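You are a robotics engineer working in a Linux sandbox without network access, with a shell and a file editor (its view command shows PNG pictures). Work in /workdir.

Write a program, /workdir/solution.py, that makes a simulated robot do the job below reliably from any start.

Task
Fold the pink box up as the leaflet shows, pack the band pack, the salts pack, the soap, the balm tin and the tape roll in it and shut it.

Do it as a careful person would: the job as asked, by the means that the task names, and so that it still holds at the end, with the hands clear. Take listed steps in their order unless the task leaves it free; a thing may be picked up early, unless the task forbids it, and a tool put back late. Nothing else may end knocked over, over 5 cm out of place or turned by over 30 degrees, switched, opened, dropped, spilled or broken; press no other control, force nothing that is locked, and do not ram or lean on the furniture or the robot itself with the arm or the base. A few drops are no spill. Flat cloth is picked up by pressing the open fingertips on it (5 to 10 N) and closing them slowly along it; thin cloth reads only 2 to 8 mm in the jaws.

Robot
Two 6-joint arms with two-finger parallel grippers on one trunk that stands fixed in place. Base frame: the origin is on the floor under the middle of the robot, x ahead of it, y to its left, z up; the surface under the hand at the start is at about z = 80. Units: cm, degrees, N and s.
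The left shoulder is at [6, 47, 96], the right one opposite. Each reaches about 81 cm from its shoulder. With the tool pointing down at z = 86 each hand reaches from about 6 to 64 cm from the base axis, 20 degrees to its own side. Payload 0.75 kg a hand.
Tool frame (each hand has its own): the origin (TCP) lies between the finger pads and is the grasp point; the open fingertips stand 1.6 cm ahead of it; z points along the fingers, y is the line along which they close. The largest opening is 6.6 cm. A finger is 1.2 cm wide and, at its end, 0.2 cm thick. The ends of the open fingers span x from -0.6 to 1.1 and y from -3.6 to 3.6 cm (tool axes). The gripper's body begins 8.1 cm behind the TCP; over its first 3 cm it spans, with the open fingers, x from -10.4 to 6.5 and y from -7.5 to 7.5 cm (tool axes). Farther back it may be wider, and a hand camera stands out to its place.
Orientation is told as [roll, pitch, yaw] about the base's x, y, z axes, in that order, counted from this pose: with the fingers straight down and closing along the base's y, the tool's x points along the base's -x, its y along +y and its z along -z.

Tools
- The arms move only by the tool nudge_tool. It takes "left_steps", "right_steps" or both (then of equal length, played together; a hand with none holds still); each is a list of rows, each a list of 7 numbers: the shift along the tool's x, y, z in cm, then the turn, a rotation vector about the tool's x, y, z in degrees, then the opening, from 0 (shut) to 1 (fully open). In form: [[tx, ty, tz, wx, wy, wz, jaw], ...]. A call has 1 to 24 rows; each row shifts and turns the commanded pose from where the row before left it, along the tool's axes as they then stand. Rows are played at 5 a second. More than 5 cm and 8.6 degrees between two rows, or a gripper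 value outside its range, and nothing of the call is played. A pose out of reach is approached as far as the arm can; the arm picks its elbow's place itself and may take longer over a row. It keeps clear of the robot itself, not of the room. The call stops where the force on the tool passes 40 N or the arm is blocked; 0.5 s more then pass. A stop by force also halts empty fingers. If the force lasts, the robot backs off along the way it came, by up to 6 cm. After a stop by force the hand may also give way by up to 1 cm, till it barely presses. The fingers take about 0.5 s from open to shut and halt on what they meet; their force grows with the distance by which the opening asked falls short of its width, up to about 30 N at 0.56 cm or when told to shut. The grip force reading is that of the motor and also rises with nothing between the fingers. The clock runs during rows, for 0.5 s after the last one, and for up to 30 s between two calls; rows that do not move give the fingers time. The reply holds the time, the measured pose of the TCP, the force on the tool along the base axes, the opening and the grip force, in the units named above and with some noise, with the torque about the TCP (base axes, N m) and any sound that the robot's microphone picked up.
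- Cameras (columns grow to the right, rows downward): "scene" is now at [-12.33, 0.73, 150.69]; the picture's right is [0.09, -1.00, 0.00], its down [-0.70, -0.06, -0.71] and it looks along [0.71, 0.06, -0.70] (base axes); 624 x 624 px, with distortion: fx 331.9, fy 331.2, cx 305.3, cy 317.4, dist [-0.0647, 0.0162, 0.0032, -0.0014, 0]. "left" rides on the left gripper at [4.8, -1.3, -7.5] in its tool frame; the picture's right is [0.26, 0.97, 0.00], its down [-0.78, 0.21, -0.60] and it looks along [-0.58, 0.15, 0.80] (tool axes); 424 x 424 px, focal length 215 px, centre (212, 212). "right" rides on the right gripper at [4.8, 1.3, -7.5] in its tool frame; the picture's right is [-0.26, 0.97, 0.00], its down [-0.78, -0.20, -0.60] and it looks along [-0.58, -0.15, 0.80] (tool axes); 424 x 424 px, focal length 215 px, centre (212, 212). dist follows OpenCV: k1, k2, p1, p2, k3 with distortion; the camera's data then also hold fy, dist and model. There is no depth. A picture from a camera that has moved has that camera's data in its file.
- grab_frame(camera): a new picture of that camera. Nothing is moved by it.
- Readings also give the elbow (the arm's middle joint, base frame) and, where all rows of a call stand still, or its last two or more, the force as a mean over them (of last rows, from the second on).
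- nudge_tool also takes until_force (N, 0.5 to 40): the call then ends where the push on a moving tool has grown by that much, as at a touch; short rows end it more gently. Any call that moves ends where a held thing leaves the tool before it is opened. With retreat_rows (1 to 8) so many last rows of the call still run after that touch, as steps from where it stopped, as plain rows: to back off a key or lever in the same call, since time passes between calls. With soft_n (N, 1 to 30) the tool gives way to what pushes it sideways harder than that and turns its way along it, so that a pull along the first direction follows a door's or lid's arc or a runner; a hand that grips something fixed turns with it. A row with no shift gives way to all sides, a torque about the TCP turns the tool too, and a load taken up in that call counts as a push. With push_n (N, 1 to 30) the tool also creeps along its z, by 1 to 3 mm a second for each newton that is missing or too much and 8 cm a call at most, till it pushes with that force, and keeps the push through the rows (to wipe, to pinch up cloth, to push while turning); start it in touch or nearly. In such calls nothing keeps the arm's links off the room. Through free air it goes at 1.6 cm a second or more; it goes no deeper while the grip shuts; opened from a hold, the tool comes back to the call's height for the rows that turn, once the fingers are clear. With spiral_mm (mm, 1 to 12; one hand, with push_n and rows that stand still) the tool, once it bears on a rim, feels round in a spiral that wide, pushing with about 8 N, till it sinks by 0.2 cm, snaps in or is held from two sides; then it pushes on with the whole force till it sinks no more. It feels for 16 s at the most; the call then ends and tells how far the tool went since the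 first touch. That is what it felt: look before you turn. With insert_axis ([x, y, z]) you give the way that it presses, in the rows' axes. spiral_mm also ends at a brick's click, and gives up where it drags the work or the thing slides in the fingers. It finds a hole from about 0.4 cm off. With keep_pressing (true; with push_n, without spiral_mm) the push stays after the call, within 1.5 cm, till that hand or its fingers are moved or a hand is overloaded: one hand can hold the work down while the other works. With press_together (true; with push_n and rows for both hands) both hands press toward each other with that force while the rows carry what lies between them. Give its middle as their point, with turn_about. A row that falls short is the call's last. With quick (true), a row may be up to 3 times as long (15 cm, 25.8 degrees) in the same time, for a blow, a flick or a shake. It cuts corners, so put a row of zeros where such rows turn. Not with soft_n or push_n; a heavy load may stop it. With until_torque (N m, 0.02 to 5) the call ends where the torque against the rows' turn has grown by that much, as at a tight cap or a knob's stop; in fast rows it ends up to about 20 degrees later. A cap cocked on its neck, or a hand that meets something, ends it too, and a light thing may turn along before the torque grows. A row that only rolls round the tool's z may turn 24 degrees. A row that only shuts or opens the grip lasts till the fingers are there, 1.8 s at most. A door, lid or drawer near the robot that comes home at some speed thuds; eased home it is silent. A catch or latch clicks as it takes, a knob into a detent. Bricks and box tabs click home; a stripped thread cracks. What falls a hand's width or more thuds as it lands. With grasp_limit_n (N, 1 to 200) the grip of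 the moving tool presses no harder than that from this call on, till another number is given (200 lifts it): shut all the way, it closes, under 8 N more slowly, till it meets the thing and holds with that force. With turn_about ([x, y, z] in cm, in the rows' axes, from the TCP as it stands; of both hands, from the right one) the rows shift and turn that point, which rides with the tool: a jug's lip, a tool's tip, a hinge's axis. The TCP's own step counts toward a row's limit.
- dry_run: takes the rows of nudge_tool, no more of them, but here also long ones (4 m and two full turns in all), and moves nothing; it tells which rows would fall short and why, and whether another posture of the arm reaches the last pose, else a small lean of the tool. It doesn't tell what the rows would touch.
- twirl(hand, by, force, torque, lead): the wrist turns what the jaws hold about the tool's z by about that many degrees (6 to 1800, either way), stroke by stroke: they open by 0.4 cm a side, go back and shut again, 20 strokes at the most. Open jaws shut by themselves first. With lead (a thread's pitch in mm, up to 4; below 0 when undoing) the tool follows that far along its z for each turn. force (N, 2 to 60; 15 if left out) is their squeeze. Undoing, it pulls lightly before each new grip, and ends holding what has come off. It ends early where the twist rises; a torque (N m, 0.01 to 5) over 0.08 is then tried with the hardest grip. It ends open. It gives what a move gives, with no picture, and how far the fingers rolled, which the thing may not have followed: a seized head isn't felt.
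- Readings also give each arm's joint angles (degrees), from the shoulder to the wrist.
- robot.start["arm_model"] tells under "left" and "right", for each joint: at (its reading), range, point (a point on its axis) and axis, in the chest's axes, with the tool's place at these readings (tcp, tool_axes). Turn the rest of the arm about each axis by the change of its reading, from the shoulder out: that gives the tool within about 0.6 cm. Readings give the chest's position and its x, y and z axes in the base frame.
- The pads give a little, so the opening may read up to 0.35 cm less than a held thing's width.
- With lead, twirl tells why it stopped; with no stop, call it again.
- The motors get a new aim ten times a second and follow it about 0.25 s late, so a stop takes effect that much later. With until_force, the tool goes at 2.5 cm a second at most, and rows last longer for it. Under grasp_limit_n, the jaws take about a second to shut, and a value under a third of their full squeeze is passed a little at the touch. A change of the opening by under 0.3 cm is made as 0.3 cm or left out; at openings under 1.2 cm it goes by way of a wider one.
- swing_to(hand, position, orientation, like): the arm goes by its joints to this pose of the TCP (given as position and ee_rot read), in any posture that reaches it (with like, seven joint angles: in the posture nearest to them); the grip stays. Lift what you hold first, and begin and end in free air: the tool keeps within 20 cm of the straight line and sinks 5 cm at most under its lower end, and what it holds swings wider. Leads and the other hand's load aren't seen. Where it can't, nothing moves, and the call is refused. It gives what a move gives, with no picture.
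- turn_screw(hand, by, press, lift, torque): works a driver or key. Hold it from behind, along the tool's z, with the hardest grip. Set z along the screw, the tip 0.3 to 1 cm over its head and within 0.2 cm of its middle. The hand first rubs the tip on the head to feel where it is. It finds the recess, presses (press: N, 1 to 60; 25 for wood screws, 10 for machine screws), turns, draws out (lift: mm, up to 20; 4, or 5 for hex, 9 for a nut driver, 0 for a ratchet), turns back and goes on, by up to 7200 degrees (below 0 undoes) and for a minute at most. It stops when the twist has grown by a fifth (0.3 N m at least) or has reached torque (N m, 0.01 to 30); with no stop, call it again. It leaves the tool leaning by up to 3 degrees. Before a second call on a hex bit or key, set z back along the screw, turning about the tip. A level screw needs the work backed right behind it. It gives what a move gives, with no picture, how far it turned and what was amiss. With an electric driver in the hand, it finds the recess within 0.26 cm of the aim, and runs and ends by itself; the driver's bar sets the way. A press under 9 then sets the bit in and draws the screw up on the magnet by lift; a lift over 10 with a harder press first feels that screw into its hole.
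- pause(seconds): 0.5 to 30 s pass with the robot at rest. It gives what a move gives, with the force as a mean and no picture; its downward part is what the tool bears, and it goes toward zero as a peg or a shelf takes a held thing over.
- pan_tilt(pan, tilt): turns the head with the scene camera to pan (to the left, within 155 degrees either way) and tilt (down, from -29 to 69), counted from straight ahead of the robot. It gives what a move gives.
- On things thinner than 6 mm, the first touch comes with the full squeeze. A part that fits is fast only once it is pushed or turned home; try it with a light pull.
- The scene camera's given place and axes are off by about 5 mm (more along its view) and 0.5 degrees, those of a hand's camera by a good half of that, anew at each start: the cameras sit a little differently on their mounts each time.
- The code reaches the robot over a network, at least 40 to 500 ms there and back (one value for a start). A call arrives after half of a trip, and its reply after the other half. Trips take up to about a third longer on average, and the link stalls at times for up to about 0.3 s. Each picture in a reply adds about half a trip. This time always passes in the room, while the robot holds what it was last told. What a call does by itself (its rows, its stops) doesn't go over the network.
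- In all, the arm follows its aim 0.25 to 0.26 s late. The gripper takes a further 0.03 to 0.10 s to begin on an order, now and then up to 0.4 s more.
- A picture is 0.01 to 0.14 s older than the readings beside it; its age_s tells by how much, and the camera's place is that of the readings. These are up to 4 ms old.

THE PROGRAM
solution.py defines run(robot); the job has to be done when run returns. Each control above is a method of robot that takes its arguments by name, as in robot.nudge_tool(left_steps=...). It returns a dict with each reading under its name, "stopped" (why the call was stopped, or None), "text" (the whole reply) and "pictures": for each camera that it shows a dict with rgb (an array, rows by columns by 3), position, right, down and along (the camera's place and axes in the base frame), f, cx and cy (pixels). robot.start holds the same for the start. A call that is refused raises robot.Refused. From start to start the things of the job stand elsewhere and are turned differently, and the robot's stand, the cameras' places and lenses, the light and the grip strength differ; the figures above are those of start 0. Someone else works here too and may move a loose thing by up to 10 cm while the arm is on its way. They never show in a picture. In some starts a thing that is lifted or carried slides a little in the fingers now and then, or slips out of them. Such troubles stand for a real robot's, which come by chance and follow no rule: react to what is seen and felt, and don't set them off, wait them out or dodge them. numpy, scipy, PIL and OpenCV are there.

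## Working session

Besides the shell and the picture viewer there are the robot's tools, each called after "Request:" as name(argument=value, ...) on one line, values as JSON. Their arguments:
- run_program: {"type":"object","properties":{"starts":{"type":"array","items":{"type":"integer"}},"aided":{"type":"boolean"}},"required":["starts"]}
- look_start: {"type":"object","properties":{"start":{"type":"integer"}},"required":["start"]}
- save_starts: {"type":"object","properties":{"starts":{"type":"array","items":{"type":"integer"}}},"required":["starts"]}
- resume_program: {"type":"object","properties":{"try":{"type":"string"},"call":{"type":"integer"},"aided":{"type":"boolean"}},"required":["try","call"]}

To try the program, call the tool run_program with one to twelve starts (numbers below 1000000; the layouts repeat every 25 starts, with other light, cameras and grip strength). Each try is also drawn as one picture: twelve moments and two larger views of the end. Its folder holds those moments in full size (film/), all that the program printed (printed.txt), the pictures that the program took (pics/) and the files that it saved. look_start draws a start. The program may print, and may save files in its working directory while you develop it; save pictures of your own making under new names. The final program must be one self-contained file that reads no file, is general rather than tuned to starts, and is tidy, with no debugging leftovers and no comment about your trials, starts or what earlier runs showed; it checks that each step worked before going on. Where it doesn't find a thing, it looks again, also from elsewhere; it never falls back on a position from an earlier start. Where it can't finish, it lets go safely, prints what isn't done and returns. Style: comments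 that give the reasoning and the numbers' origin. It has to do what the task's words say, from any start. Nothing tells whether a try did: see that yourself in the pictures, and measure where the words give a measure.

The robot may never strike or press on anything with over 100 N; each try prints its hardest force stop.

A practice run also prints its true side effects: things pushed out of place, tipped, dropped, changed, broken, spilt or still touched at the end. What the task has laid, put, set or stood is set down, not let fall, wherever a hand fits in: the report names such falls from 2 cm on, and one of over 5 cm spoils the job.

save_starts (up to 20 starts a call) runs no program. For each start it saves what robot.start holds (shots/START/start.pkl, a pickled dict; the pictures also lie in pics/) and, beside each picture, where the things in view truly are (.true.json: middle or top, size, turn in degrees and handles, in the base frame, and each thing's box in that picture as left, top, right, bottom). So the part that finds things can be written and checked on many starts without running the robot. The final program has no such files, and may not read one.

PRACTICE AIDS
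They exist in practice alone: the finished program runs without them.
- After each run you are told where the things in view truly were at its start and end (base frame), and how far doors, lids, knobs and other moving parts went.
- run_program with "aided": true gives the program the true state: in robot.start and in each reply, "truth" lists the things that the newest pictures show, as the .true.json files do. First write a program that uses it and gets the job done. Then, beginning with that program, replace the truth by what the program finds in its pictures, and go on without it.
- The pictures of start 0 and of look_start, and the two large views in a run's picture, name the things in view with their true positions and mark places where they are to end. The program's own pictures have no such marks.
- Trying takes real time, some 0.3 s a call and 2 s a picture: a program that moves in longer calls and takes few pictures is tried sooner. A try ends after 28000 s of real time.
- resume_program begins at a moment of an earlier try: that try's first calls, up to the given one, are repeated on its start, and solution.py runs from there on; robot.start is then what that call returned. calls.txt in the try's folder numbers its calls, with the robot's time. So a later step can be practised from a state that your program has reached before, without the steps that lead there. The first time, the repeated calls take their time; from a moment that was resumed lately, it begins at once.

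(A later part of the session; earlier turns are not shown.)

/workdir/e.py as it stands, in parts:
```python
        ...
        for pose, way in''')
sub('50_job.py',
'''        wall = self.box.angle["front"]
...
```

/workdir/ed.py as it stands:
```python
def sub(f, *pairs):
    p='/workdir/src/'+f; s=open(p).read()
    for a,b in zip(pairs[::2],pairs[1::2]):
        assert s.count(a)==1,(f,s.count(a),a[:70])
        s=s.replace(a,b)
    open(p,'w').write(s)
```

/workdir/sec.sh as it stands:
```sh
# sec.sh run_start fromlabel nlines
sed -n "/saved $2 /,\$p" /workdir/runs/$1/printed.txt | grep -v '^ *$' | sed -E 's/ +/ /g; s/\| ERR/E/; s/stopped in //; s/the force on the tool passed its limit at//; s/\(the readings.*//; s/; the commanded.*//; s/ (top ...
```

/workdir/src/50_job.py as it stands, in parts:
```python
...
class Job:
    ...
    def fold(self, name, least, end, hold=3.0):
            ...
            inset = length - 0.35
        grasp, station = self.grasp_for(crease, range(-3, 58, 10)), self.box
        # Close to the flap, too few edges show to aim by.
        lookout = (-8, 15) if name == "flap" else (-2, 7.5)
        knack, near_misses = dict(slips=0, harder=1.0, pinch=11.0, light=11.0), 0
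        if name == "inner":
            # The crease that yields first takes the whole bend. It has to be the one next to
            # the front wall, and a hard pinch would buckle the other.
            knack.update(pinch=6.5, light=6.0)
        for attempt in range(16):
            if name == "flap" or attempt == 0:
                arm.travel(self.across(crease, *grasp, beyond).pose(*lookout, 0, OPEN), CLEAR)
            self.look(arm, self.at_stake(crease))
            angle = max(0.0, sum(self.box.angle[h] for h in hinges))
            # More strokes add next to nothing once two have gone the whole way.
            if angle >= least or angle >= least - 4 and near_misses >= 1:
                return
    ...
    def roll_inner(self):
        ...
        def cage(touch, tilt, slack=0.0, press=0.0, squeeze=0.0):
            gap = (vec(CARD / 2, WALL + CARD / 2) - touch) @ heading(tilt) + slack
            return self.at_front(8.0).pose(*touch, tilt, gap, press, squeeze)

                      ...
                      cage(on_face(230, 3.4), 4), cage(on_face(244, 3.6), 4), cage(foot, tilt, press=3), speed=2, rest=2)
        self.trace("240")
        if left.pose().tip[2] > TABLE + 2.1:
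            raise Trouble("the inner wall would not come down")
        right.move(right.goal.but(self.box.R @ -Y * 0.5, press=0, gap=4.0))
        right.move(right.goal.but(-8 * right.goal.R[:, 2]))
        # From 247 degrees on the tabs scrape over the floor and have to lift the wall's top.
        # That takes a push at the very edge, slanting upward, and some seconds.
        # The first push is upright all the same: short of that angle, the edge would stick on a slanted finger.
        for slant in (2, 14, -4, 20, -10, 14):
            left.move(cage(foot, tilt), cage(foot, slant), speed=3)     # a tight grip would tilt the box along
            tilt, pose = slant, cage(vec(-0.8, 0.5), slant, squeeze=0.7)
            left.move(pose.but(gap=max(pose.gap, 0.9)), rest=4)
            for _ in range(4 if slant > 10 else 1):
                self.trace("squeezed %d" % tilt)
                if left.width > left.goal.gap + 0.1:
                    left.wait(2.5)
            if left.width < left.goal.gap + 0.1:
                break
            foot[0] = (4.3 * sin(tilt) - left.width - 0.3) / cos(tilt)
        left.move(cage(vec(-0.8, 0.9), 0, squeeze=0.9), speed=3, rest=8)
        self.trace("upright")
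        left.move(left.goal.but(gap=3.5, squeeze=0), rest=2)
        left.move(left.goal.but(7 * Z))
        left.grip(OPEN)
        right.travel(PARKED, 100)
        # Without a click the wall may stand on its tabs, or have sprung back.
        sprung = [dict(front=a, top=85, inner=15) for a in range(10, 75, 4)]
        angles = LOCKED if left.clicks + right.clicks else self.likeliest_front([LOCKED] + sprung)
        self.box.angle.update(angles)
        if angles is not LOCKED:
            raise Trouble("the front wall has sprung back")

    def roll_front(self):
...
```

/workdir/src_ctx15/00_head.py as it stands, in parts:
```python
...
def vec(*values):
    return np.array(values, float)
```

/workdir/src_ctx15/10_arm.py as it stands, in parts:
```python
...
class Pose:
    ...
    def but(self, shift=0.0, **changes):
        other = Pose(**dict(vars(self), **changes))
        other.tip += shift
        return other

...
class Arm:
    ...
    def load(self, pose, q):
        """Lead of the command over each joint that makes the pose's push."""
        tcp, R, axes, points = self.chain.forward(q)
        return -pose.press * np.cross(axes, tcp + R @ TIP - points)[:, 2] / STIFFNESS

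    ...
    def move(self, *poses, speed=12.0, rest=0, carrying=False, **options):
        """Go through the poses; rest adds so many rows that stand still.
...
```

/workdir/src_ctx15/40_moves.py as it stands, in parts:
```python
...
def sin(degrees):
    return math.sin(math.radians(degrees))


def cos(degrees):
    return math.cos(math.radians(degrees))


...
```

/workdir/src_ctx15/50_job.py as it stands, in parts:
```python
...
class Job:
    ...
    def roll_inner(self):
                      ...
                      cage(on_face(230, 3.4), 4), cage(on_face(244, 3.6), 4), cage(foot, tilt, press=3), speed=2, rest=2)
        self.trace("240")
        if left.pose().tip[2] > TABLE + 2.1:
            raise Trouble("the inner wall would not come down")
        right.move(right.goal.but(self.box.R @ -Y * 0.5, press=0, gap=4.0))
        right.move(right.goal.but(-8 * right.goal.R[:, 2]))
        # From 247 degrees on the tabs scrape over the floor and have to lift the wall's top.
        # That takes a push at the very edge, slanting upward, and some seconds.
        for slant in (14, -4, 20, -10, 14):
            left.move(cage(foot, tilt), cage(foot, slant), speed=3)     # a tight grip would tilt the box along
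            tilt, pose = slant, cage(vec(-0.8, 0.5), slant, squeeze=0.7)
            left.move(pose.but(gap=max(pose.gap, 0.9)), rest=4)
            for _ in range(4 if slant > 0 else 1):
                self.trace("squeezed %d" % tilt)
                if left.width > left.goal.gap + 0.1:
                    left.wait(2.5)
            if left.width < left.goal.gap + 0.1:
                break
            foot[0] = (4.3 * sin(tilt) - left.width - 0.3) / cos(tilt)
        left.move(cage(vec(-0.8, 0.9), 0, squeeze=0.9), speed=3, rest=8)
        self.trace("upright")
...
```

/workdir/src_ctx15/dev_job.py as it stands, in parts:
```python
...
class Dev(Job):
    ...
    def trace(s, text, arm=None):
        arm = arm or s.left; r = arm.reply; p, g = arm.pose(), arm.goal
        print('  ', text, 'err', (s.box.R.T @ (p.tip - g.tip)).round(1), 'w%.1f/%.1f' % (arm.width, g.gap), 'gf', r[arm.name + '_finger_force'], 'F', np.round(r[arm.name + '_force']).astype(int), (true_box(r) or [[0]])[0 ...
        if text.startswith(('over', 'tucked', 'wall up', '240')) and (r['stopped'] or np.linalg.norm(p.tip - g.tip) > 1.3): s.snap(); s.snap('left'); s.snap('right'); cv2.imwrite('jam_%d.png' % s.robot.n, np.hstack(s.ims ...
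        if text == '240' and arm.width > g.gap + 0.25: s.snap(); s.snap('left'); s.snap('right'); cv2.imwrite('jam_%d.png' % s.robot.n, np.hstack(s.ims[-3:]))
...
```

```bash
cd /workdir && cat > tl.sh <<'E'
# tl.sh run pattern n
sed -n "/$2/,\$p" /workdir/runs/$1*/printed.txt | grep -v '^ *$' | sed -E 's/ +/ /g; s/\| ERR/E/; s/stopped in //; s/the force on the tool passed its limit at//; s/\(the readings.*//; s/; the commanded.*//; s/ (back|front)E[-+]=[-0-9]+//g' | cut -c1-150 | head -$3
E
sh tl.sh 089 'half over' 26; ls runs/089_start117
```

```text
 half over err [ 0.5 -0.6 0.9] w2.9/2.8 gf 6.6 F [ 0 -17 21] [40.1, 23.2] top=20 inner=97 front=91 side+=91
 STOP 375 row 3 (right hand): the held thing left the tool
 straddled err [ 0. -0. -0.1] w5.9/5.9 gf 0.0 F [ 4 -2 4] [39.9, 24.0] top=26 inner=111 front=85 side+=91
 240 err [ 0.1 -0.1 0. ] w3.2/3.1 gf 0.0 F [-2 3 8] [40.3, 23.2] side+=91 front=89 inner=126 top=26
 squeezed 2 err [ 0.1 0.2 -0.1] w2.1/1.1 gf 31.9 F [-12 10 2] [39.5, 22.1] side+=91 front=90 inner=134 top=25
 squeezed 14 err [0.3 0.3 0.4] w3.6/2.0 gf 30.1 F [-12 10 6] [39.2, 21.9] side+=89 front=86 inner=124 top=13
 squeezed 14 err [0.3 0.3 0.4] w3.6/2.0 gf 29.7 F [-10 9 8] [39.2, 21.9] side+=89 front=86 inner=124 top=13
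 squeezed 14 err [0.3 0.2 0.4] w3.6/2.0 gf 29.7 F [-10 8 7] [39.2, 21.9] side+=89 front=86 inner=124 top=13
 squeezed 14 err [0.3 0.2 0.4] w3.6/2.0 gf 29.6 F [-10 8 7] [39.2, 21.9] side+=89 front=86 inner=124 top=13
 squeezed -4 err [0.3 0.3 0.3] w3.4/0.9 gf 31.3 F [-13 12 6] [39.1, 21.6] side+=89 front=85 inner=121 top=10
 squeezed 20 err [0.3 0.2 0.6] w1.9/2.4 gf 8.3 F [-9 7 9] [39.6, 22.6] side+=70 front=88 top=9 inner=46
 squeezed 20 err [0.3 0.2 0.6] w1.9/2.4 gf 8.3 F [-9 7 9] [39.6, 22.6] side+=70 front=88 top=9 inner=46
 squeezed 20 err [0.3 0.2 0.6] w1.9/2.4 gf 8.3 F [-9 7 9] [39.6, 22.6] side+=70 front=88 top=9 inner=46
 squeezed 20 err [0.3 0.2 0.6] w1.9/2.4 gf 8.3 F [-9 7 9] [39.6, 22.6] side+=70 front=88 top=9 inner=46
 upright err [ 0.3 -0.2 0.8] w0.7/1.0 gf 28.1 F [-9 6 9] [39.5, 22.5] side+=69 front=83 top=1 inner=25
 sync r
 sync l
look 416 l s273/323 h147/249 box [39.5 25. ] 0.4 ([0.3 0.8]) front=47 E inner=37 top=74 side+=15
TROUBLE the front wall did not lock
snap ([39.2, 24.2, 80.2], 0.0, 0) inner=58 top=11 front=52 side+=75 side-=90
snap ([39.2, 24.2, 80.2], 0.0, 0) inner=58 top=11 front=52 side+=75 side-=90
calls.txt
film
film.png
jam_364.png
jam_369.png
log.pkl
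moves.pkl
pics
printed.txt
sheet.png
solution.py
```

```bash
cd /workdir && python3 - <<'E'
from ed import sub
sub('50_job.py',
"""        # The first push is upright all the same: short of that angle, the edge would stick on a slanted finger.
        for slant in (2, 14, -4, 20, -10, 14):
""","""        for slant in (14, -4, 20, -10, 14):
""",
"""            foot[0] = (4.3 * sin(tilt) - left.width - 0.3) / cos(tilt)
""","""            foot[0] = (4.3 * sin(tilt) - left.width - 0.3) / cos(tilt)
            if left.width > left.goal.gap + 1.2 and slant > 0:
                # The strip between the two walls still stands up: the grip's friction draws it down.
                left.move(cage(foot, tilt), cage(foot, 0), cage(vec(-2.3, 0.45), 0), speed=3)
                for _ in range(3):
                    left.move(cage(vec(0.05 - left.width, 0.45), 0), cage(vec(0.05 - left.width, 1.9), 0), speed=3)
                    tight = cage(vec(0.55 - left.width, 1.9), 0, squeeze=2.0)
                    left.move(tight, rest=4, grasp_limit_n=14)
                    self.trace("tight")
                    left.move(tight.but(-0.9 * Z, press=10), speed=1, rest=3)
                    self.trace("drawn")
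                tilt, foot[0] = 0, -left.width - 0.5
                left.move(cage(vec(foot[0], 1.0), 0), cage(foot, 0), speed=3, grasp_limit_n=200)
""")
E
sh mk.sh x25
```

```text
(no output)
```

Request:
resume_program(try="088_start117", call=332, aided=true)

```text
start 117: the program ran to its end; ended at 933 s after 105 calls; force stops 0; side effects: none; picture: runs/090_start117/film.png
truly, at the start (base frame, cm): pink box middle [43.5, 21.1, 80.1], turned 21.0 degrees; band pack middle [48.0, -9.2, 81.5], turned -89.0 degrees; pink box inside top [43.4, 21.3, 80.3], turned 21.0 degrees; salts pack middle [40.6, -8.7, 81.6], turned -96.0 degrees; soap middle [33.3, -8.5, 81.3], turned -90.0 degrees; balm tin middle [44.1, -18.8, 81.3], turned -92.0 degrees; tape roll middle [35.6, -18.5, 81.6], turned -92.0 degrees; dark goods tray middle [40.3, -13.5, 80.5], turned -92.0 degrees; pink box left side middle [30.8, 16.2, 80.1], turned to 0.0 degrees (shut 90.0, open 0.0); pink box left front ear middle [34.6, 6.2, 80.1], turned to -0.0 degrees (shut 90.0, open 0.0); pink box left back ear middle [27.0, 26.1, 80.1], turned to 0.0 degrees (shut 90.0, open 0.0); pink box front wall middle [47.3, 11.2, 80.1], turned to -0.0 degrees (shut 90.0, open 0.0); add key middle [58.1, -15.5, 85.9], slid to -0.0 (shut 0.0, open 0.2); pink box wall top middle [48.3, 8.6, 80.1], turned to -0.0 degrees (shut 90.0, open 0.0); start key middle [58.1, -19.5, 85.9], slid to -0.0 (shut 0.0, open 0.2); pink box inner wall middle [49.3, 6.0, 80.1], turned to -0.0 degrees (shut 90.0, open 0.0)
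truly, at the end (base frame, cm): pink box middle [38.0, 22.1, 80.2], turned -3.0 degrees; band pack middle [48.0, -9.2, 81.5], turned -89.0 degrees; pink box inside top [38.0, 22.2, 80.3], turned -3.0 degrees; salts pack middle [40.6, -8.7, 81.6], turned -96.0 degrees; soap middle [33.3, -8.5, 81.3], turned -90.0 degrees; balm tin middle [44.1, -18.8, 81.3], turned -92.0 degrees; tape roll middle [35.6, -18.5, 81.6], turned -92.0 degrees; pink box inner wall middle [37.3, 9.5, 84.7], turned to 66.7 degrees (shut 90.0, open 0.0); pink box right front ear middle [46.6, 13.2, 83.3], turned to 79.4 degrees (shut 90.0, open 0.0); pink box front wall middle [37.5, 11.6, 81.1], turned to 21.4 degrees (shut 90.0, open 0.0); pink box wall top middle [37.3, 9.1, 82.2], turned to 17.0 degrees (shut 90.0, open 0.0); pink box right side middle [49.8, 21.4, 82.5], turned to 74.9 degrees (shut 90.0, open 0.0); pink box left front ear middle [29.3, 14.2, 82.7], turned to 80.5 degrees (shut 90.0, open 0.0); pink box left side middle [26.8, 22.7, 82.6], turned to 88.8 degrees (shut 90.0, open 0.0); pink box right back ear middle [47.7, 30.0, 83.2], turned to 76.3 degrees (shut 90.0, open 0.0); pink box back wall middle [38.6, 32.7, 80.2], turned to -0.1 degrees (shut 90.0, open 0.0)
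truly, parts that move: pink box left side turns from 90 (shut) to 0 (open) degrees: 0 at the start, 0 to 91.3 on the way, 88.8 at the end; pink box left front ear turns from 90 (shut) to 0 (open) degrees: -0 at the start, -0 to 90.2 on the way, 80.5 at the end; pink box left back ear turns from 90 (shut) to 0 (open) degrees: 0 at the start, 0 to 76.9 on the way, 76.5 at the end; pink box front wall turns from 90 (shut) to 0 (open) degrees: -0 at the start, -0 to 90.6 on the way, 21.4 at the end; add key slides from 0 (shut) to 2 (open) mm: -0 at the start, -0 to -0 on the way, -0 at the end; pink box wall top turns from 90 (shut) to 0 (open) degrees: -0 at the start, -0 to 25.1 on the way, 17 at the end; start key slides from 0 (shut) to 2 (open) mm: -0 at the start, -0 to -0 on the way, -0 at the end; pink box inner wall turns from 90 (shut) to 0 (open) degrees: -0 at the start, -0 to 131.4 on the way, 66.7 at the end
```

```bash
cd /workdir && sh tl.sh 090 'half over' 32; grep -h 'squeezed' runs/088_start{111,119,202,207,210,212,215,216,220,222}/printed.txt | sed -E 's/err.*\] w/w/; s/ gf.*//; s/ *squeezed //' | tr '\n' ';'
```

```text
 half over err [ 0.4 -0.5 -0.1] w2.7/2.8 gf 5.8 F [ 2 -10 16] [40.2, 23.1] top=23 front=90 inner=114
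 straddled err [-0.3 -0.2 -0.4] w5.9/5.9 gf 0.1 F [ 2 -1 4] [40.0, 23.6] top=25 inner=117 front=87
 240 err [-0.1 0.1 0. ] w3.0/3.1 gf 28.5 F [ 1 -1 13] [40.4, 22.9] front=89 inner=128 top=22
 squeezed 14 err [0.2 0.5 0.1] w3.6/2.0 gf 30.8 F [-11 10 10] [40.1, 21.6] front=89 inner=131 top=10
 squeezed 14 err [0.2 0.5 0.1] w3.6/2.0 gf 31.7 F [-11 10 10] [40.1, 21.6] front=89 inner=131 top=10
 squeezed 14 err [0.2 0.5 0.1] w3.6/2.0 gf 31.7 F [-11 9 10] [40.1, 21.6] front=89 inner=131 top=10
 squeezed 14 err [0.2 0.5 0.1] w3.6/2.0 gf 31.9 F [-10 10 10] [40.1, 21.5] front=89 inner=131 top=10
 tight err [-0.1 0.2 -0.4] w2.7/3.9 gf 11.8 F [-12 10 2] [39.8, 24.9] front=60 top=14 inner=62 side+=90
 drawn err [-0. 0. 0.1] w2.9/3.9 gf 14.5 F [-1 0 16] [39.9, 24.8] front=58 top=15 inner=68 side+=90
 tight err [-0.1 0.1 -0.2] w1.5/2.5 gf 7.9 F [-13 10 5] [40.2, 23.8] front=72 top=10 inner=36 side+=81
 drawn err [0. 0.2 0.5] w1.0/2.5 gf 18.8 F [ 7 -4 28] [40.2, 23.5] front=79 top=5 side+=81 inner=29
 tight err [-0. 0.3 -0.6] w1.3/1.0 gf 11.5 F [-14 10 2] [40.2, 23.2] front=73 top=10 inner=34 side+=79
 drawn err [-0.2 -0. 0.3] w1.4/1.0 gf 13.9 F [ 6 -2 23] [40.0, 22.8] front=73 top=10 inner=35 side+=79
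 squeezed -4 err [-0.1 0.1 0.1] w1.9/0.9 gf 32.2 F [-14 12 8] [40.1, 23.4] front=61 top=14 inner=46 side+=77
 squeezed 20 err [0.3 0.2 0.3] w1.8/2.4 gf 5.1 F [-11 10 9] [40.6, 22.7] front=84 top=14 inner=46 side+=72
 squeezed 20 err [0.3 0.2 0.3] w1.8/2.4 gf 5.1 F [-11 10 9] [40.6, 22.7] front=84 top=14 inner=46 side+=72
 squeezed 20 err [0.3 0.2 0.3] w1.8/2.4 gf 5.1 F [-11 10 9] [40.6, 22.7] front=84 top=14 inner=46 side+=72
 squeezed 20 err [0.3 0.2 0.3] w1.8/2.4 gf 5.1 F [-11 10 9] [40.6, 22.7] front=84 top=14 inner=46 side+=72
 upright err [ 0.1 -0.3 0.3] w1.3/1.0 gf 24.8 F [-9 7 7] [40.4, 22.8] front=72 top=10 inner=36 side+=69
 sync r
 sync l
look 423 l s240/300 h157/235 box [40.4 24.5] 0.5 ([0.1 0.7]) front=93 E inner=40 top=71 front=42 side+=15
 top pressed err [-0.6 0.4 -1.5] w6.6/6.6 gf 0.0 F [ 2 -2 3] [40.3, 23.8] inner=55 front=50 top=14 side+=75
 tab err [-0.1 0. -0.1] w0.0/1.0 gf 24.0 F [-1 4 5] [38.2, 23.0] front=21 top=17 inner=67 side+=75
look 435 l s248/336 h159/232 box [38.2 22.8] -3.0 ([0.2 0.7]) front=24 E inner=28 top=68 side+=15
TROUBLE the front wall did not lock
snap ([38.0, 22.1, 80.2], -3.0, 0) inner=67 front=21 top=17 side+=75 side-=89
snap ([38.0, 22.1, 80.2], -3.0, 0) inner=67 front=21 top=17 side+=75 side-=89
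14 w1.8/2.0;14 w1.8/2.0;14 w1.8/2.0;14 w1.8/2.0;14 w2.0/2.0;14 w2.0/2.0;14 w2.0/2.0;14 w2.0/2.0;14 w2.0/2.0;14 w2.0/2.0;14 w2.0/2.0;14 w2.0/2.0;14 w1.7/2.0;14 w1.7/2.0;14 w1.7/2.0;14 w1.7/2.0;14 w1.8/2.0;14 w1.8/2.0;14 w1.8/2.0;14 w1.8/2.0;14 w3.1/2.0;14 w1.4/2.0;14 w1.4/2.0;14 w1.4/2.0;14 w1.4/2.0;14 w1.4/2.0;14 w1.4/2.0;14 w1.4/2.0;14 w2.0/2.0;14 w2.0/2.0;14 w2.0/2.0;14 w2.0/2.0;14 w1.6/2.0;14 w1.6/2.0;14 w1.6/2.0;14 w1.6/2.0;14 w3.0/2.0;14 w1.4/2.0;14 w1.4/2.0;14 w1.4/2.0;
```

```bash
cd /workdir && python3 - <<'E'
from ed import sub
s=open('src/50_job.py').read()
a=s.index("            if left.width > left.goal.gap + 1.2 and slant > 0:"); b=s.index("        left.move(cage(vec(-0.8, 0.9), 0, squeeze=0.9)")
open('src/50_job.py','w').write(s[:a]+s[b:])
sub('50_job.py',"knack.update(pinch=6.5, light=6.0)","knack.update(pinch=4.5, light=4.5)","range(4 if slant > 10 else 1)","range(4 if slant > 0 else 1)")
E
sh mk.sh x25; grep 'saved ears-' runs/088_start117/printed.txt;  for r in runs/08[1-48]_start*; do echo -n "${r#runs/0} "; sed -n '/saved ears- /,/saved inner /p' $r/printed.txt | grep -E 'stroke' | python3 -c "
import sys,re
o=[]
for l in sys.stdin:
    g=lambda k:(re.findall(' '+k+r'=(-?\d+)',l) or ['.'])[0]
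    o.append('%s/%s'%(g('top'),g('inner')))
print(' '.join(o))"; done | sed 's/_start/:/' | tr '\n' '|'
```

```text
== saved ears- call 208 t 456.9
81:100 30/14 38/12 54/13 72/12 130/3|81:101 33/14 41/12 62/13 94/11 149/6|81:103 34/14 46/13 64/12 93/11 149/4|81:104 35/15 48/13 66/12 76/11 147/3|81:105 4/. 34/13 46/13 63/12 93/11 148/7|81:106 9/. 40/12 60/11 78/6 152/3|81:108 34/14 49/13 62/12 96/7 146/7|81:109 34/14 46/13 64/12 89/11 148/4|81:111 ./. 8/. 36/12 44/12 64/12 94/10 148/7|81:118 3/. 31/14 40/14 46/13 63/12 94/11 152/5|81:123 4/. 37/14 46/13 56/11 78/11 137/6|81:124 35/14 47/13 60/12 93/10 157/.|82:102 2/. 34/14 45/13 60/12 89/11 142/7|82:104 2/. 32/14 40/14 57/12 92/11 148/6|82:105 32/14 44/14 60/12 91/11 137/4|82:111 4/. 11/. 42/12 56/12 77/11 146/4|82:114 32/14 43/14 63/13 93/11 145/7|82:115 36/14 46/13 61/12 92/11 146/7|82:116 34/14 45/14 63/12 92/10 148/6|82:117 32/14 40/14 61/13 94/10 146/4|82:118 30/14 40/14 47/13 63/12 92/11 148/7|82:119 ./.|82:120 33/14 47/14 66/12 146/.|82:122 7/. 39/14 50/13 67/12 81/6 146/5|83:102 |84:102 |88:111 ./. 32/12 43/12 58/12 91/10 143/6|88:117 ./. 20/22 26/25 34/37 35/71 34/130|88:119 32/15 40/10 60/13 92/11 148/7|88:202 ./. 32/14 41/14 59/12 92/11 147/5|88:207 33/14 44/13 61/12 92/11 148/7|88:210 32/14 44/13 58/13 90/11 148/7|88:212 31/15 43/14 56/12 78/12 143/2|88:214 5/. 32/14 38/13 57/13 90/11 148/7|88:215 34/14 45/13 64/12 78/11 148/.|88:216 6/. 32/11 42/11 59/12 90/11 148/7|88:220 30/14 41/14 55/11 90/11 147/7|88:222 9/. 35/11 49/13 64/12 94/10 150/3|
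```

Request:
resume_program(try="088_start117", call=208, aided=true)

```text
start 117: the program ran to its end; ended at 646 s after 86 calls; force stops 0; side effects: none; picture: runs/091_start117/film.png
truly, at the start (base frame, cm): pink box middle [43.5, 21.1, 80.1], turned 21.0 degrees; band pack middle [48.0, -9.2, 81.5], turned -89.0 degrees; pink box inside top [43.4, 21.3, 80.3], turned 21.0 degrees; salts pack middle [40.6, -8.7, 81.6], turned -96.0 degrees; soap middle [33.3, -8.5, 81.3], turned -90.0 degrees; balm tin middle [44.1, -18.8, 81.3], turned -92.0 degrees; tape roll middle [35.6, -18.5, 81.6], turned -92.0 degrees; dark goods tray middle [40.3, -13.5, 80.5], turned -92.0 degrees; pink box left side middle [30.8, 16.2, 80.1], turned to 0.0 degrees (shut 90.0, open 0.0); pink box left front ear middle [34.6, 6.2, 80.1], turned to -0.0 degrees (shut 90.0, open 0.0); pink box left back ear middle [27.0, 26.1, 80.1], turned to 0.0 degrees (shut 90.0, open 0.0); pink box front wall middle [47.3, 11.2, 80.1], turned to -0.0 degrees (shut 90.0, open 0.0); add key middle [58.1, -15.5, 85.9], slid to -0.0 (shut 0.0, open 0.2); pink box wall top middle [48.3, 8.6, 80.1], turned to -0.0 degrees (shut 90.0, open 0.0); start key middle [58.1, -19.5, 85.9], slid to -0.0 (shut 0.0, open 0.2); pink box inner wall middle [49.3, 6.0, 80.1], turned to -0.0 degrees (shut 90.0, open 0.0)
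truly, at the end (base frame, cm): pink box middle [40.1, 23.6, 80.2], turned -3.0 degrees; band pack middle [48.0, -9.2, 81.5], turned -89.0 degrees; pink box inside top [40.1, 23.8, 80.3], turned -3.0 degrees; salts pack middle [40.6, -8.7, 81.6], turned -96.0 degrees; soap middle [33.3, -8.5, 81.3], turned -90.0 degrees; balm tin middle [44.1, -18.8, 81.3], turned -92.0 degrees; tape roll middle [35.6, -18.5, 81.6], turned -92.0 degrees; pink box inner wall middle [39.5, 10.2, 83.2], turned to 1.4 degrees (shut 90.0, open 0.0); pink box wall top middle [39.5, 10.5, 80.5], turned to 80.9 degrees (shut 90.0, open 0.0); pink box front wall middle [39.6, 13.0, 80.2], turned to -0.0 degrees (shut 90.0, open 0.0); pink box right front ear middle [48.5, 14.9, 83.1], turned to 79.7 degrees (shut 90.0, open 0.0); pink box left front ear middle [31.5, 15.7, 82.6], turned to 80.4 degrees (shut 90.0, open 0.0); pink box right side middle [51.8, 23.1, 82.6], turned to 78.2 degrees (shut 90.0, open 0.0); pink box left side middle [29.0, 24.2, 82.6], turned to 89.8 degrees (shut 90.0, open 0.0); dark goods tray middle [40.3, -13.5, 80.5], turned -92.0 degrees; pink box right back ear middle [49.6, 31.6, 83.1], turned to 76.8 degrees (shut 90.0, open 0.0)
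truly, parts that move: pink box left side turns from 90 (shut) to 0 (open) degrees: 0 at the start, 0 to 151.7 on the way, 89.8 at the end; pink box left front ear turns from 90 (shut) to 0 (open) degrees: -0 at the start, -48.5 to 148.6 on the way, 80.4 at the end; pink box left back ear turns from 90 (shut) to 0 (open) degrees: 0 at the start, -48.4 to 137.9 on the way, 77.4 at the end; pink box front wall turns from 90 (shut) to 0 (open) degrees: -0 at the start, -0.1 to 0.8 on the way, -0 at the end; add key slides from 0 (shut) to 2 (open) mm: -0 at the start, -0 to -0 on the way, -0 at the end; pink box wall top turns from 90 (shut) to 0 (open) degrees: -0 at the start, -0 to 146 on the way, 80.9 at the end; start key slides from 0 (shut) to 2 (open) mm: -0 at the start, -0 to -0 on the way, -0 at the end; pink box inner wall turns from 90 (shut) to 0 (open) degrees: -0 at the start, -1.8 to 14.9 on the way, 1.4 at the end
```

```bash
cd /workdir && sh tl.sh 091 'loaded' 40 | grep -v '^look'
```

```text
loaded /workdir/runs/088_start117/state_ears-.pkl 0.11999999999999389
 pinch tilt -2.7 slid 0.67 spare -0.43 dz 0.02 err [-0.2 -0.1 -0. ] w5.6/6.6 gf 9.6 F [-8 6 24] [39.4, 22.3] 
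 stroke 0>49 press 23/14 err [-0.3 0.6 -0.5] w4.0/5.1 gf 0.2 F [ 3 -3 16] [39.5, 22.5] 
 pinch tilt -3.3 slid 0.92 spare -0.68 dz 0.07 err [-0.1 -0.3 -0.1] w5.4/6.6 gf 9.6 F [ 2 -7 25] [39.6, 22.3] 
 stroke 0>49 press 24/14 err [-0.3 0.1 -0.1] w5.2/4.9 gf 3.0 F [ 5 -7 18] [39.7, 22.6] inner=14 top=27
 pinch tilt -3.3 slid 0.97 spare -0.77 dz -0.00 err [-0.3 -0.3 -0.1] w5.3/6.6 gf 9.9 F [ 4 -6 25] [39.9, 22.3] 
 stroke 0>49 press 24/14 err [-0.3 0.1 -0. ] w5.2/4.8 gf 3.1 F [ 6 -10 18] [40.0, 22.6] inner=14 top=35
 pinch tilt -3.3 slid 1.39 spare -1.10 dz 0.05 err [ 0.1 -0.4 -0. ] w5.0/6.6 gf 10.0 F [ 8 -13 19] [40.1, 22.4] 
 stroke 0>49 press 24/14 err [-0.1 0.2 -0. ] w4.9/4.5 gf 5.1 F [ 7 -8 15] [40.1, 22.7] inner=15 top=38
 pinch tilt 1.0 slid -0.01 spare -0.21 dz -0.06 err [-0.1 0.4 -0. ] w5.8/6.6 gf 9.6 F [-6 7 24] [40.2, 22.7] 
 stroke 13>69 press 16/14 err [-0.1 -0.1 0.1] w5.2/5.0 gf 3.8 F [ 1 -6 19] [40.2, 22.8] inner=13 top=54
 pinch tilt 1.0 slid -0.01 spare -0.12 dz -0.09 err [ 0. 0.6 -0. ] w6.0/6.6 gf 10.2 F [-1 -1 28] [40.3, 22.9] 
 stroke 23>86 press 16/14 err [0. 0. 0.1] w4.8/4.7 gf 3.9 F [ 1 -5 19] [40.3, 23.0] inner=12 top=77
 pinch tilt 1.0 slid 0.13 spare -1.25 dz -0.15 err [ 0.2 1.1 -0.1] w4.8/6.6 gf 6.9 F [-2 6 28] [40.2, 23.1] top=47
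 stroke 47>138 press 16/14 err [ 0.2 -0. 0. ] w0.7/0.9 gf 9.4 F [ 4 -7 20] [40.2, 23.2] top=146 side+=78
snap ([40.1, 23.6, 80.2], -3.0, 0) top=81 side+=78 side-=90
snap ([40.1, 23.6, 80.2], -3.0, 0) top=81 side+=78 side-=90
```

```bash
cd /workdir && cat src/55_pack.py; sh sec.sh 088_start202 wing- 40 | cut -c1-130
```

```text
    # ------------------------------------------------------------ packing

    def stand_back(self):
        """Take the left hand out of the head's view and the right hand's way."""
        self.left.travel(Pose(self.box.at(-2, 10, 16), self.box.R @ DOWN, OPEN), CLEAR)

    def search(self, good):
        """Look for a thing with the head, and then with each hand from above the box and the bench."""
        self.stand_back()
        if good.find(self.view()):
            return
        for arm, y in ((self.left, self.box.p[1]), (self.left, 6), (self.right, -14), (self.right, -28)):
            for x in (32, 44):
                arm.travel(Pose([x, y, TABLE + 16], DOWN, OPEN), TABLE + 16)
                seen = good.find(self.view(arm))
                if seen or x == 44 and arm is self.right:
                    self.right.travel(PARKED, TABLE + 16)
                if seen:
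                    return
            self.stand_back()
        raise Trouble("the %s is nowhere to be seen" % good.name)

    @staticmethod
    def way_to_hold(arm, good, place, steepest, skew):
        """Side and least lean with which the arm gets at a thing, and also at a place for it.

        The hand may be turned toward the shoulder by skew; the jaws then turn the thing square.
        """
        home = bearing(arm.chain.shoulder - good.p)
        off = 0.0 if good.round else wrap(good.yaw - home, 180)
        side = home + off - np.clip(off, -skew, skew)
        for lean in range(0, steepest + 1, 5):
            for s in (side, side + 180)[:2 if lean == 0 else 1]:
                poses = good.held(good.p, s, lean), good.held(*place, lean)
                if all(arm.ease([pose.but(3 * Z), pose], elbow=33) > 0 for pose in poses):
                    return s, lean
        return None

    def pick(self, arm, good, side, lean):
        """Take hold of a thing, unless it is not as it was last seen."""
        pose = good.held(good.p, side, lean, OPEN)
        arm.travel(pose.but(-6.5 * pose.R[:, 2]), CLEAR)
        before, yaw, stance = good.p, good.yaw, good.stance
        if not good.find(self.view(arm), within=14):
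            good.p = None
            return False
        turned = 0.0 if good.round else wrap(good.yaw - yaw, 180)
        self.trace("found %s %s %.0f m%.2f side %.0f lean %d %s" % (good.name, good.p, good.yaw, good.misfit, side, lean, "EDGE" * (good.stance is not FLAT)), arm)
        if np.linalg.norm((good.p - before)[:2]) > 3 or abs(turned) > 15 or good.stance is not stance:
            return False
        pose = good.held(good.p, side + turned, lean, min(OPEN, good.size[1] + 1.8))
        arm.move(pose.but(-3.2 * pose.R[:, 2]), speed=8)
        arm.settle(0.15, 2)
        good.handled = True
        # A hand that stays high has a fingertip on top of something.
        if arm.move(pose, speed=5) and arm.pose().tip[2] < pose.tip[2] + 0.9:
            # Far out, the arm may sink a centimetre past its aim.
            arm.settle(0.35, 3, free=False)
            self.trace("around", arm)
            arm.move(pose.but(gap=0), rest=6, grasp_limit_n=GENTLE)
            self.trace("gripped", arm)
            if self.holds(arm, good):
                return True
        arm.grip(pose.gap)
        arm.move(arm.goal.but(-7 * pose.R[:, 2]))
        return False

    @staticmethod
    def holds(arm, good):
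        return abs(arm.width - good.size[1] + 0.1) < 0.55 and arm.reply[arm.name + "_finger_force"] > 2.5

    def lay_flat(self, arm, good):
        """Tip what the hand holds on edge past its point of balance (31 degrees at most), and let it sink."""
        held, across = arm.goal, turn(Z, good.yaw) @ Y

        def tipped(way):
            T, foot = turn(np.cross(Z, way * across), 42), good.p + way * good.size[1] / 2 * across
            return held.but(tip=foot + T @ (held.tip - foot) + 0.2 * Z, R=T @ held.R)

        # Tipped the first way, the tin comes to lie with its label up.
        end = tipped(max((-1, 1), key=lambda way: min(0, arm.ease([held, tipped(way)]))))
        arm.move(held.toward(end, 0.5).but(0.5 * Z), end, speed=5)
        arm.move(arm.goal.but(gap=good.size[1] + 2.4), speed=3, rest=2)
        arm.move(arm.goal.but(-7 * arm.goal.R[:, 2]), speed=6)
        self.trace("laid flat", arm)
        good.p = None

    def carry(self, arm, good, pose):
        """Bring what the hand holds to a pose, going on after a stop for as long as it is held."""
        good.p = None
        for _ in range(3):
            try:
                return arm.travel(pose, TABLE + CARRY + 1, 18, carrying=True)
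            except Trouble:
                if not self.holds(arm, good):
                    raise Trouble("the %s slipped out" % good.name) from None

    def put(self, arm, good, p, side, lean):
        """Set down what the hand holds. It is pushed a millimetre home, so that it cannot drop."""
        pose = good.held(p, side, lean)
        if not (arm.move(pose.but(CARRY * Z), pose.but(1.2 * Z), speed=8, carrying=True) and self.holds(arm, good)):
            raise Trouble("the %s did not get to its place" % good.name)
        arm.settle(0.2, 1, free=False)
        arm.move(pose.but(-0.1 * Z), speed=4, rest=2)
        self.trace("down", arm)
        arm.move(arm.goal.but(gap=good.size[1] + 0.8), rest=2)
        arm.move(arm.goal.but(-3.5 * pose.R[:, 2]), arm.goal.but(-8.5 * pose.R[:, 2]))
        arm.grip(OPEN)
        good.p, good.yaw = p, side

    def is_in(self, good, within):
        """Whether a thing lies flat near its slot, clear of where the wings and the flap will come."""
        if good.p is None or good.stance is not FLAT:
            return False
        x, y, _ = ((good.corners(FLAT) @ turn(Z, good.yaw).T + good.p - self.box.p) @ self.box.R).T
        return (np.abs(x).max() < 9.9 and -6.3 < y.min() and y.max() < 7.6
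                and np.linalg.norm(good.p - self.box.at(*good.slot, CARD)) < within)

    def stow(self, good, lean):
        """Carry what the left hand holds to its slot."""
        arm = self.left
        # A flatter hand would meet the near wall, so the thing may come down on an edge first.
        upright = min(lean, 25 if good.slot[0] < -5 else 30)

        def slot():
            return self.box.at(*good.slot, CARD + good.size[0] / 2 * sin(lean - upright)), self.box.yaw + 180

        self.carry(arm, good, good.held(*slot(), upright).but((CARRY + 2) * Z))
        self.look(arm)
        self.put(arm, good, *slot(), upright)
        if not good.find(self.view(arm), within=4):
            good.p = None
        self.trace("packed %s %s" % (self.is_in(good, 1.4), good.p is not None and (good.p - self.box.p) @ self.box.R))

    def pack(self, good, within):
        """What the left hand cannot reach, the right one brings to the bench before the box."""
        left, right = self.left, self.right
        for attempt in range(8):
            if good.p is None:
                self.search(good)
            if self.is_in(good, within + 0.3 * max(0, attempt - 2)):
                return
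            slot, spot = (self.box.at(*good.slot, CARD), self.box.yaw + 180), (self.handover, -110.0)
            choices = [(left, slot, 30, 0), (right, spot, 35, 0), (left, slot, 40, 22), (right, spot, 45, 22)]
            if self.handover[1] > self.box.at(0, FRONT_Y)[1] - 6:
                del choices[1]      # there is little room between the tray and the box
            for arm, *choice in choices:
                way = self.way_to_hold(arm, good, *choice)
                if way:
                    break
            else:
                raise Trouble("the %s is out of reach" % good.name)
            if arm is right:
                self.stand_back()
            if self.pick(arm, good, *way):
                if good.stance is not FLAT:
                    self.lay_flat(arm, good)
                elif arm is left:
                    self.stow(good, way[1])
                else:
                    self.carry(right, good, good.held(*spot, way[1]).but(CARRY * Z))
                    self.put(right, good, *spot, way[1])
            if arm is right:
                right.travel(PARKED, TABLE + 14)
        raise Trouble("the %s could not be packed" % good.name)

    def pack_all(self):
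        if self.handover is None:
            self.stand_back()
            view = self.view()
            for good in self.goods:
                if not good.find(view):
                    self.search(good)
                self.trace("seen %s %s %.0f" % (good.name, good.p, good.yaw))
            # The tray ends within 7 cm of the goods' middles.
            x, y, _ = np.array([good.p for good in self.goods]).T
            self.handover = vec(max(36, x.min() + 2), min(max(2, y.max() + 11), self.box.at(0, FRONT_Y)[1] - 5), TABLE)
        for good in self.goods:
            self.pack(good, 1.4)
        # One thing may have knocked another out of its place.
        self.left.travel(Pose(self.box.at(0, 0, 13), self.box.R @ DOWN, OPEN), CLEAR)
        view = self.view(self.left)
        for good in self.goods:
            if not good.find(view, within=4):
                good.p = None
            self.trace("check %s %s %.2f" % (self.is_in(good, 3), good.stance, good.misfit))
        for good in self.goods:
            self.pack(good, 3.0)
look 544 l s159/188 h71/80 box [47.3 21.7] -0.3 ([-0.5 -0.6]) E
look 551 l s141/176 h67/80 box [40.1 22.1] 0.7 ([-0.6 -0.5]) E
 seen band pack [53.5 -5.13 80.05] -79 err [ 0. -0.1 -0.3] w6.6/6.6 gf 0.2 F [-8 3 -3] [40.7, 22.6]
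 seen salts pack [46.28 -4.97 80.03] -85 err [ 0. -0.1 -0.3] w6.6/6.6 gf 0.2 F [-8 3 -3] [40.7, 22.6]
 seen soap [38.33 -4.98 80.45] -87 err [ 0. -0.1 -0.3] w6.6/6.6 gf 0.2 F [-8 3 -3] [40.7, 22.6]
 seen balm tin [ 49.78 -14.9 80.21] -10 err [ 0. -0.1 -0.3] w6.6/6.6 gf 0.2 F [-8 3 -3] [40.7, 22.6]
 seen tape roll [ 41.28 -15. 80.16] 55 err [ 0. -0.1 -0.3] w6.6/6.6 gf 0.2 F [-8 3 -3] [40.7, 22.6]
 sync r
 found band pack [53.33 -3.9 79.97] -87 m0.09 side -79 lean 35 err [-0.3 0.1 -0.3] w6.4/6.6 gf 0.1 F [4 0 3] [40.7, 22.6] 
 found band pack [53.43 -4.05 80.01] -88 m0.07 side -87 lean 30 err [-0. 0.1 -0.1] w6.4/6.6 gf 0.0 F [ 0 -1 4] [40.7, 22.6] 
 around err [-0.1 0.3 0.6] w5.8/5.8 gf 0.2 F [-7 -2 14] [40.7, 22.6] 
 gripped err [ 0.4 -0.1 -0.2] w3.9/0.0 gf 6.9 F [-12 -8 1] [40.7, 22.6] 
 down err [ 0. -0.1 -0.5] w3.9/0.0 gf 6.9 F [2 2 5] [40.7, 22.6]
 found band pack [39.99 4.74 79.8 ] 71 m0.11 side 70 lean 0 err [ 0.1 0.1 -0.8] w6.6/6.6 gf 0.1 F [ 2 -1 3] [40.7, 22.6]
 around err [ 0.1 -0.1 -0.1] w5.9/5.8 gf 0.0 F [ 6 -10 -5] [40.7, 22.6]
 gripped err [ 0.4 0.1 -0. ] w3.9/0.0 gf 9.0 F [ 6 -6 1] [40.7, 22.6]
look 596 l s217/235 h76/101 box [40.5 22. ] -0.1 ([-0.2 -0.6]) E
 down err [ 0.1 -0. -0. ] w3.9/0.0 gf 8.6 F [ 2 -2 8] [40.7, 22.6]
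 packed True [-4.01 2.85 0.03] err [ 0.1 -0.1 -0. ] w6.6/6.6 gf 0.0 F [10 -6 -1] [40.7, 22.6]
 found salts pack [45.62 -5.05 80.31] 85 m0.03 side 95 lean 25 err [-0.1 0. -0.8] w6.6/6.6 gf 0.0 F [ 1 -2 3] [40.7, 22.6]
 around err [0.6 0.1 0.3] w5.7/5.8 gf 0.1 F [ 1 -1 -5] [40.7, 22.6]
 gripped err [ 0. 0.2 -0.9] w3.9/0.0 gf 7.6 F [ 9 -7 10] [40.7, 22.6]
look 616 l s172/234 h81/97 box [40.5 22. ] -0.2 ([-0.2 -0.6]) E
 down err [ 0.2 0.4 -0.4] w3.9/0.0 gf 7.9 F [ 0 -2 5] [40.7, 22.6]
 packed True [-5.03 -2.29 0.03] err [ 0.1 0.1 -0.3] w6.6/6.6 gf 0.2 F [ 1 -3 -5] [40.7, 22.7]
 found soap [38.34 -5.22 80.29] -89 m0.04 side 93 lean 10 err [ 0.1 0.4 -1.3] w6.6/6.6 gf 0.1 F [-1 0 3] [40.7, 22.7]
 around err [-0. -0. -0.1] w5.5/5.4 gf 0.1 F [ 5 -7 -4] [40.7, 22.7]
 gripped err [-0.1 -0. 0.2] w3.6/0.0 gf 5.6 F [-2 3 0] [40.7, 22.7]
look 636 l s241/278 h71/100 box [40.5 22.1] -0.1 ([-0.2 -0.6]) E
 down err [ 0. 0.2 -0.1] w3.6/0.0 gf 5.9 F [ 0 -1 10] [40.7, 22.7]
 packed True [4.11 3.08 0.11] err [-0. -0.1 -0.3] w6.6/6.6 gf 0.1 F [-4 3 3] [40.7, 22.7]
 found balm tin [ 49.92 -14.19 80.26] -6 m0.02 side -144 lean 15 err [-0.2 0. -0.3] w6.6/6.6 gf 0.0 F [2 1 5] [40.7, 22.7] 
 around err [-0. -0.1 -0. ] w6.3/6.2 gf 0.0 F [-10 -7 3] [40.7, 22.7] 
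 gripped err [-0.2 -0.1 -0.1] w4.3/0.0 gf 8.4 F [5 4 0] [40.7, 22.7] 
 down err [ 0.1 -0.2 -0.2] w4.3/0.0 gf 7.7 F [-10 -17 6] [40.7, 22.7]
 found balm tin [40.33 5.15 80.3 ] -0 m0.02 side 130 lean 0 err [ 0.1 0.2 -1. ] w6.6/6.6 gf 0.1 F [0 0 2] [40.7, 22.7]
 around err [-0.2 0.1 -0.2] w6.3/6.2 gf 0.0 F [ 7 -8 -5] [40.7, 22.7]
 gripped err [0.2 0. 0.5] w4.2/0.0 gf 7.9 F [-1 0 -1] [40.7, 22.7]
look 669 l s237/273 h52/56 box [40.6 22.1] 0.0 ([-0.1 -0.6]) E
```

```bash
cd /workdir && ls runs/088_start202/pics | sed -n '1p;$p'; ls runs/088_start202/pics | grep right | head -20 | tr '\n' ' '; ls shots | tr '\n' ' '; python3 - <<'E'
import json,glob
for s in range(25):
    f=glob.glob('shots/%d/pics/*scene.true.json'%s) or glob.glob('shots/%d/*scene*.true.json'%s)
    if not f: continue
    T=json.load(open(f[0])); T=T if isinstance(T,list) else T.get('things',T)
    d={t['name']:t for t in T}
    tm=[t for t in T if 'timer' in t['name']]
    g=[(n,d[n].get('centre')) for n in ('band pack','salts pack','soap','balm tin','tape roll') if n in d]
    far=max(g,key=lambda a:a[1][0])
    print(s,[(t.get('centre'),t.get('size'),t.get('yaw')) for t in tm][:1],far,d[far[0]].get('yaw'))
E
```

```text
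000_left.json
790_scene.png
000_right.json 000_right.png 336_right.json 336_right.png 340_right.json 340_right.png 586_right.json 586_right.png 596_right.json 596_right.png 674_right.json 674_right.png 707_right.json 707_right.png 747_right.json 747_right.png 0 1 10 11 12 13 14 15 16 17 18 19 2 20 21 22 23 24 3 4 5 6 7 8 9 0 [([52.5, -14.5, 82.9], [13.0, 7.0, 5.8], -90.0)] ('band pack', [42.6, -4.0, 81.5]) -84.0
1 [([52.5, -9.5, 82.9], [13.0, 7.0, 5.8], -90.0)] ('band pack', [43.5, 0.6, 81.5]) -87.0
2 [] ('band pack', [53.5, -4.4, 81.5]) -87.0
3 [] ('band pack', [48.5, 5.6, 81.5]) -87.0
4 [] ('band pack', [52.9, 1.3, 81.5]) -87.0
5 [([52.5, -14.5, 82.9], [13.0, 7.0, 5.8], -90.0)] ('band pack', [43.5, -4.4, 81.5]) -87.0
6 [] ('balm tin', [39.3, -16.8, 81.3]) -9.0
7 [] ('band pack', [53.5, 5.6, 81.5]) -87.0
8 [] ('soap', [40.4, -4.2, 81.3]) 178.0
9 [([52.5, -4.5, 82.9], [13.0, 7.0, 5.8], -90.0)] ('balm tin', [39.4, -1.7, 81.3]) -1.0
10 [] ('band pack', [47.1, -16.3, 81.5]) -87.0
11 [([52.5, -19.5, 82.9], [13.0, 7.0, 5.8], -90.0)] ('band pack', [43.5, -9.4, 81.5]) -87.0
12 [] ('band pack', [43.4, -15.1, 81.5]) -88.0
13 [([57.5, -9.5, 82.9], [13.0, 7.0, 5.8], -90.0)] ('band pack', [48.5, 0.6, 81.5]) -87.0
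14 [] ('band pack', [52.2, -5.7, 81.5]) -87.0
15 [] ('band pack', [52.2, 6.0, 81.5]) -85.0
16 [([57.5, -14.5, 82.9], [13.0, 7.0, 5.8], -90.0)] ('band pack', [48.5, -4.4, 81.5]) -87.0
17 [] ('band pack', [48.0, -9.2, 81.5]) -89.0
18 [] ('tape roll', [45.4, -23.5, 81.6]) 7.0
19 [([52.5, -14.5, 82.9], [13.0, 7.0, 5.8], -90.0)] ('band pack', [43.5, -4.4, 81.5]) -87.0
20 [] ('band pack', [52.7, 6.0, 81.5]) -89.0
21 [([62.5, -14.5, 82.9], [13.0, 7.0, 5.8], -90.0)] ('band pack', [53.5, -4.4, 81.5]) -87.0
22 [([52.5, -14.5, 82.9], [13.0, 7.0, 5.8], -90.0)] ('band pack', [43.1, -4.3, 81.5]) -89.0
23 [([52.5, -14.5, 82.9], [13.0, 7.0, 5.8], -90.0)] ('salts pack', [38.9, -20.1, 81.6]) 177.0
24 [] ('band pack', [48.5, -9.4, 81.5]) -87.0
```

```bash
cd /workdir && python3 -c "
import cv2,numpy as np
a=[cv2.imread('runs/088_start202/pics/%s.png'%n) for n in ('586_right','596_right')]
s=cv2.imread('start0/pics/000_scene.png'); a.append(cv2.resize(s[150:450,300:600],(424,424)))
cv2.imwrite('v/a.png',np.hstack(a))"; grep -n 'def held' -A14 src/35_goods.py
```

```text
30:    def held(self, p, side, lean, gap=0.0):
31-        """The hand on it as it lies at p. The hand leans toward side, where its camera is.
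32-
33-        The fingertips stay above the tray's rim, which stands 0.6 cm over its floor.
34-        """
35-        height = max(0.75, self.size[2] - 1.45) + 0.5 * sin(lean)
36-        return Pose(p + height * Z, turn(Z, side - 180) @ turn(Y, -lean) @ DOWN, gap)
37-
38-    def corners(self, stance):
39-        """Points whose hull is the coloured part of the thing."""
40-        size = self.flat_size
41-        if self.disc:
42-            # The tin's colour is on a label, 0.2 cm inside its rim.
43-            outline = COMPASS * (size[0] / 2 - 0.2 * self.lid_only)
44-        else:
```

View /workdir/v/a.png

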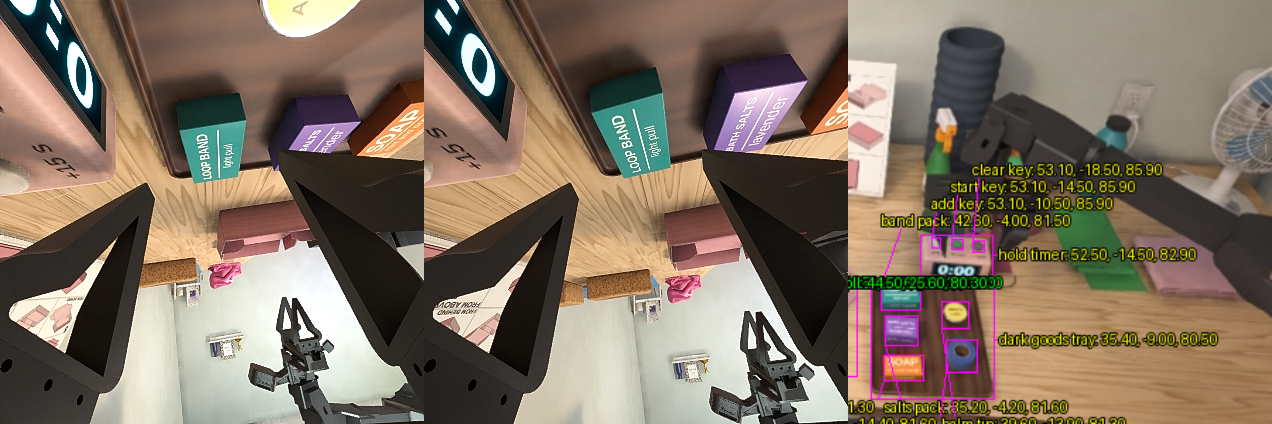

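```bash
cd /workdir && cat t_reach.py; cat dev.py | head -20
```

```text
exec(open('dev.py').read())
rng=np.random.default_rng(0)
def way(arm,good,steepest,also=None,elbow=34):
    home = arm.chain.shoulder - good.p
    side = math.degrees(math.atan2(home[1], home[0]))
    if not good.round: side += wrap(good.yaw - side, 180)
    for lean in range(0, steepest + 1, 5):
        for s in (side, side + 180)[:2 if lean == 0 else 1]:
            poses = [good.held(good.p, s, lean)] + ([good.held(*also, lean)] if also else [])
            if all(arm.ease([pose.but(3 * Z), pose],elbow) > 0 for pose in poses): return lean
    return None
for i in range(25):
    st=pickle.load(open(f'shots/{i}/start.pkl','rb')); T=truth(i); F=Fake(st); L,R=Arm(F,'left'),Arm(F,'right')
    b=T['pink box']['centre']; by=max(22,b[1]-9.5); out=[]
    for g in make_goods():
        t=T.get(g.name)
        if not t: out.append('?'); continue
        g.p=vec(*t['centre'][:2],80.4); g.yaw=t['yaw']
        l=way(L,g,50); r=way(R,g,50)
        out.append('(%.0f,%.0f,%.0f)L%s R%s'%(*g.p[:2],g.yaw,l,r) if l is None or l>30 else 'L%d'%l)
    print(i,'box',np.round(b[:2]),' '.join(out).replace('None','-'))
# offline helpers
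import glob,pickle,json,sys
exec(compile(''.join(open(f).read() for f in sorted(glob.glob('/workdir/src/[0-5]*.py'))),'/workdir/solution.py','exec'))
exec(open('/workdir/src/dbg.py').read())
def truth(i):
    t={}
    for c in ('scene','left','right'):
        t.update({d['name']:d for d in json.load(open(f'/workdir/shots/{i}/pics/000_{c}.true.json'))['things']})
    return t
class Fake:
    def __init__(s,start): s.start=start
def tile(ims,n,path='/workdir/v/a.png'):
    H=max(i.shape[0] for i in ims);W=max(i.shape[1] for i in ims)
    ims=[np.pad(i,((0,H-i.shape[0]),(0,W-i.shape[1]),(0,0))) for i in ims]
    while len(ims)%n: ims.append(ims[0]*0)
    cv2.imwrite(path,np.vstack([np.hstack(ims[i:i+n]) for i in range(0,len(ims),n)]))
```

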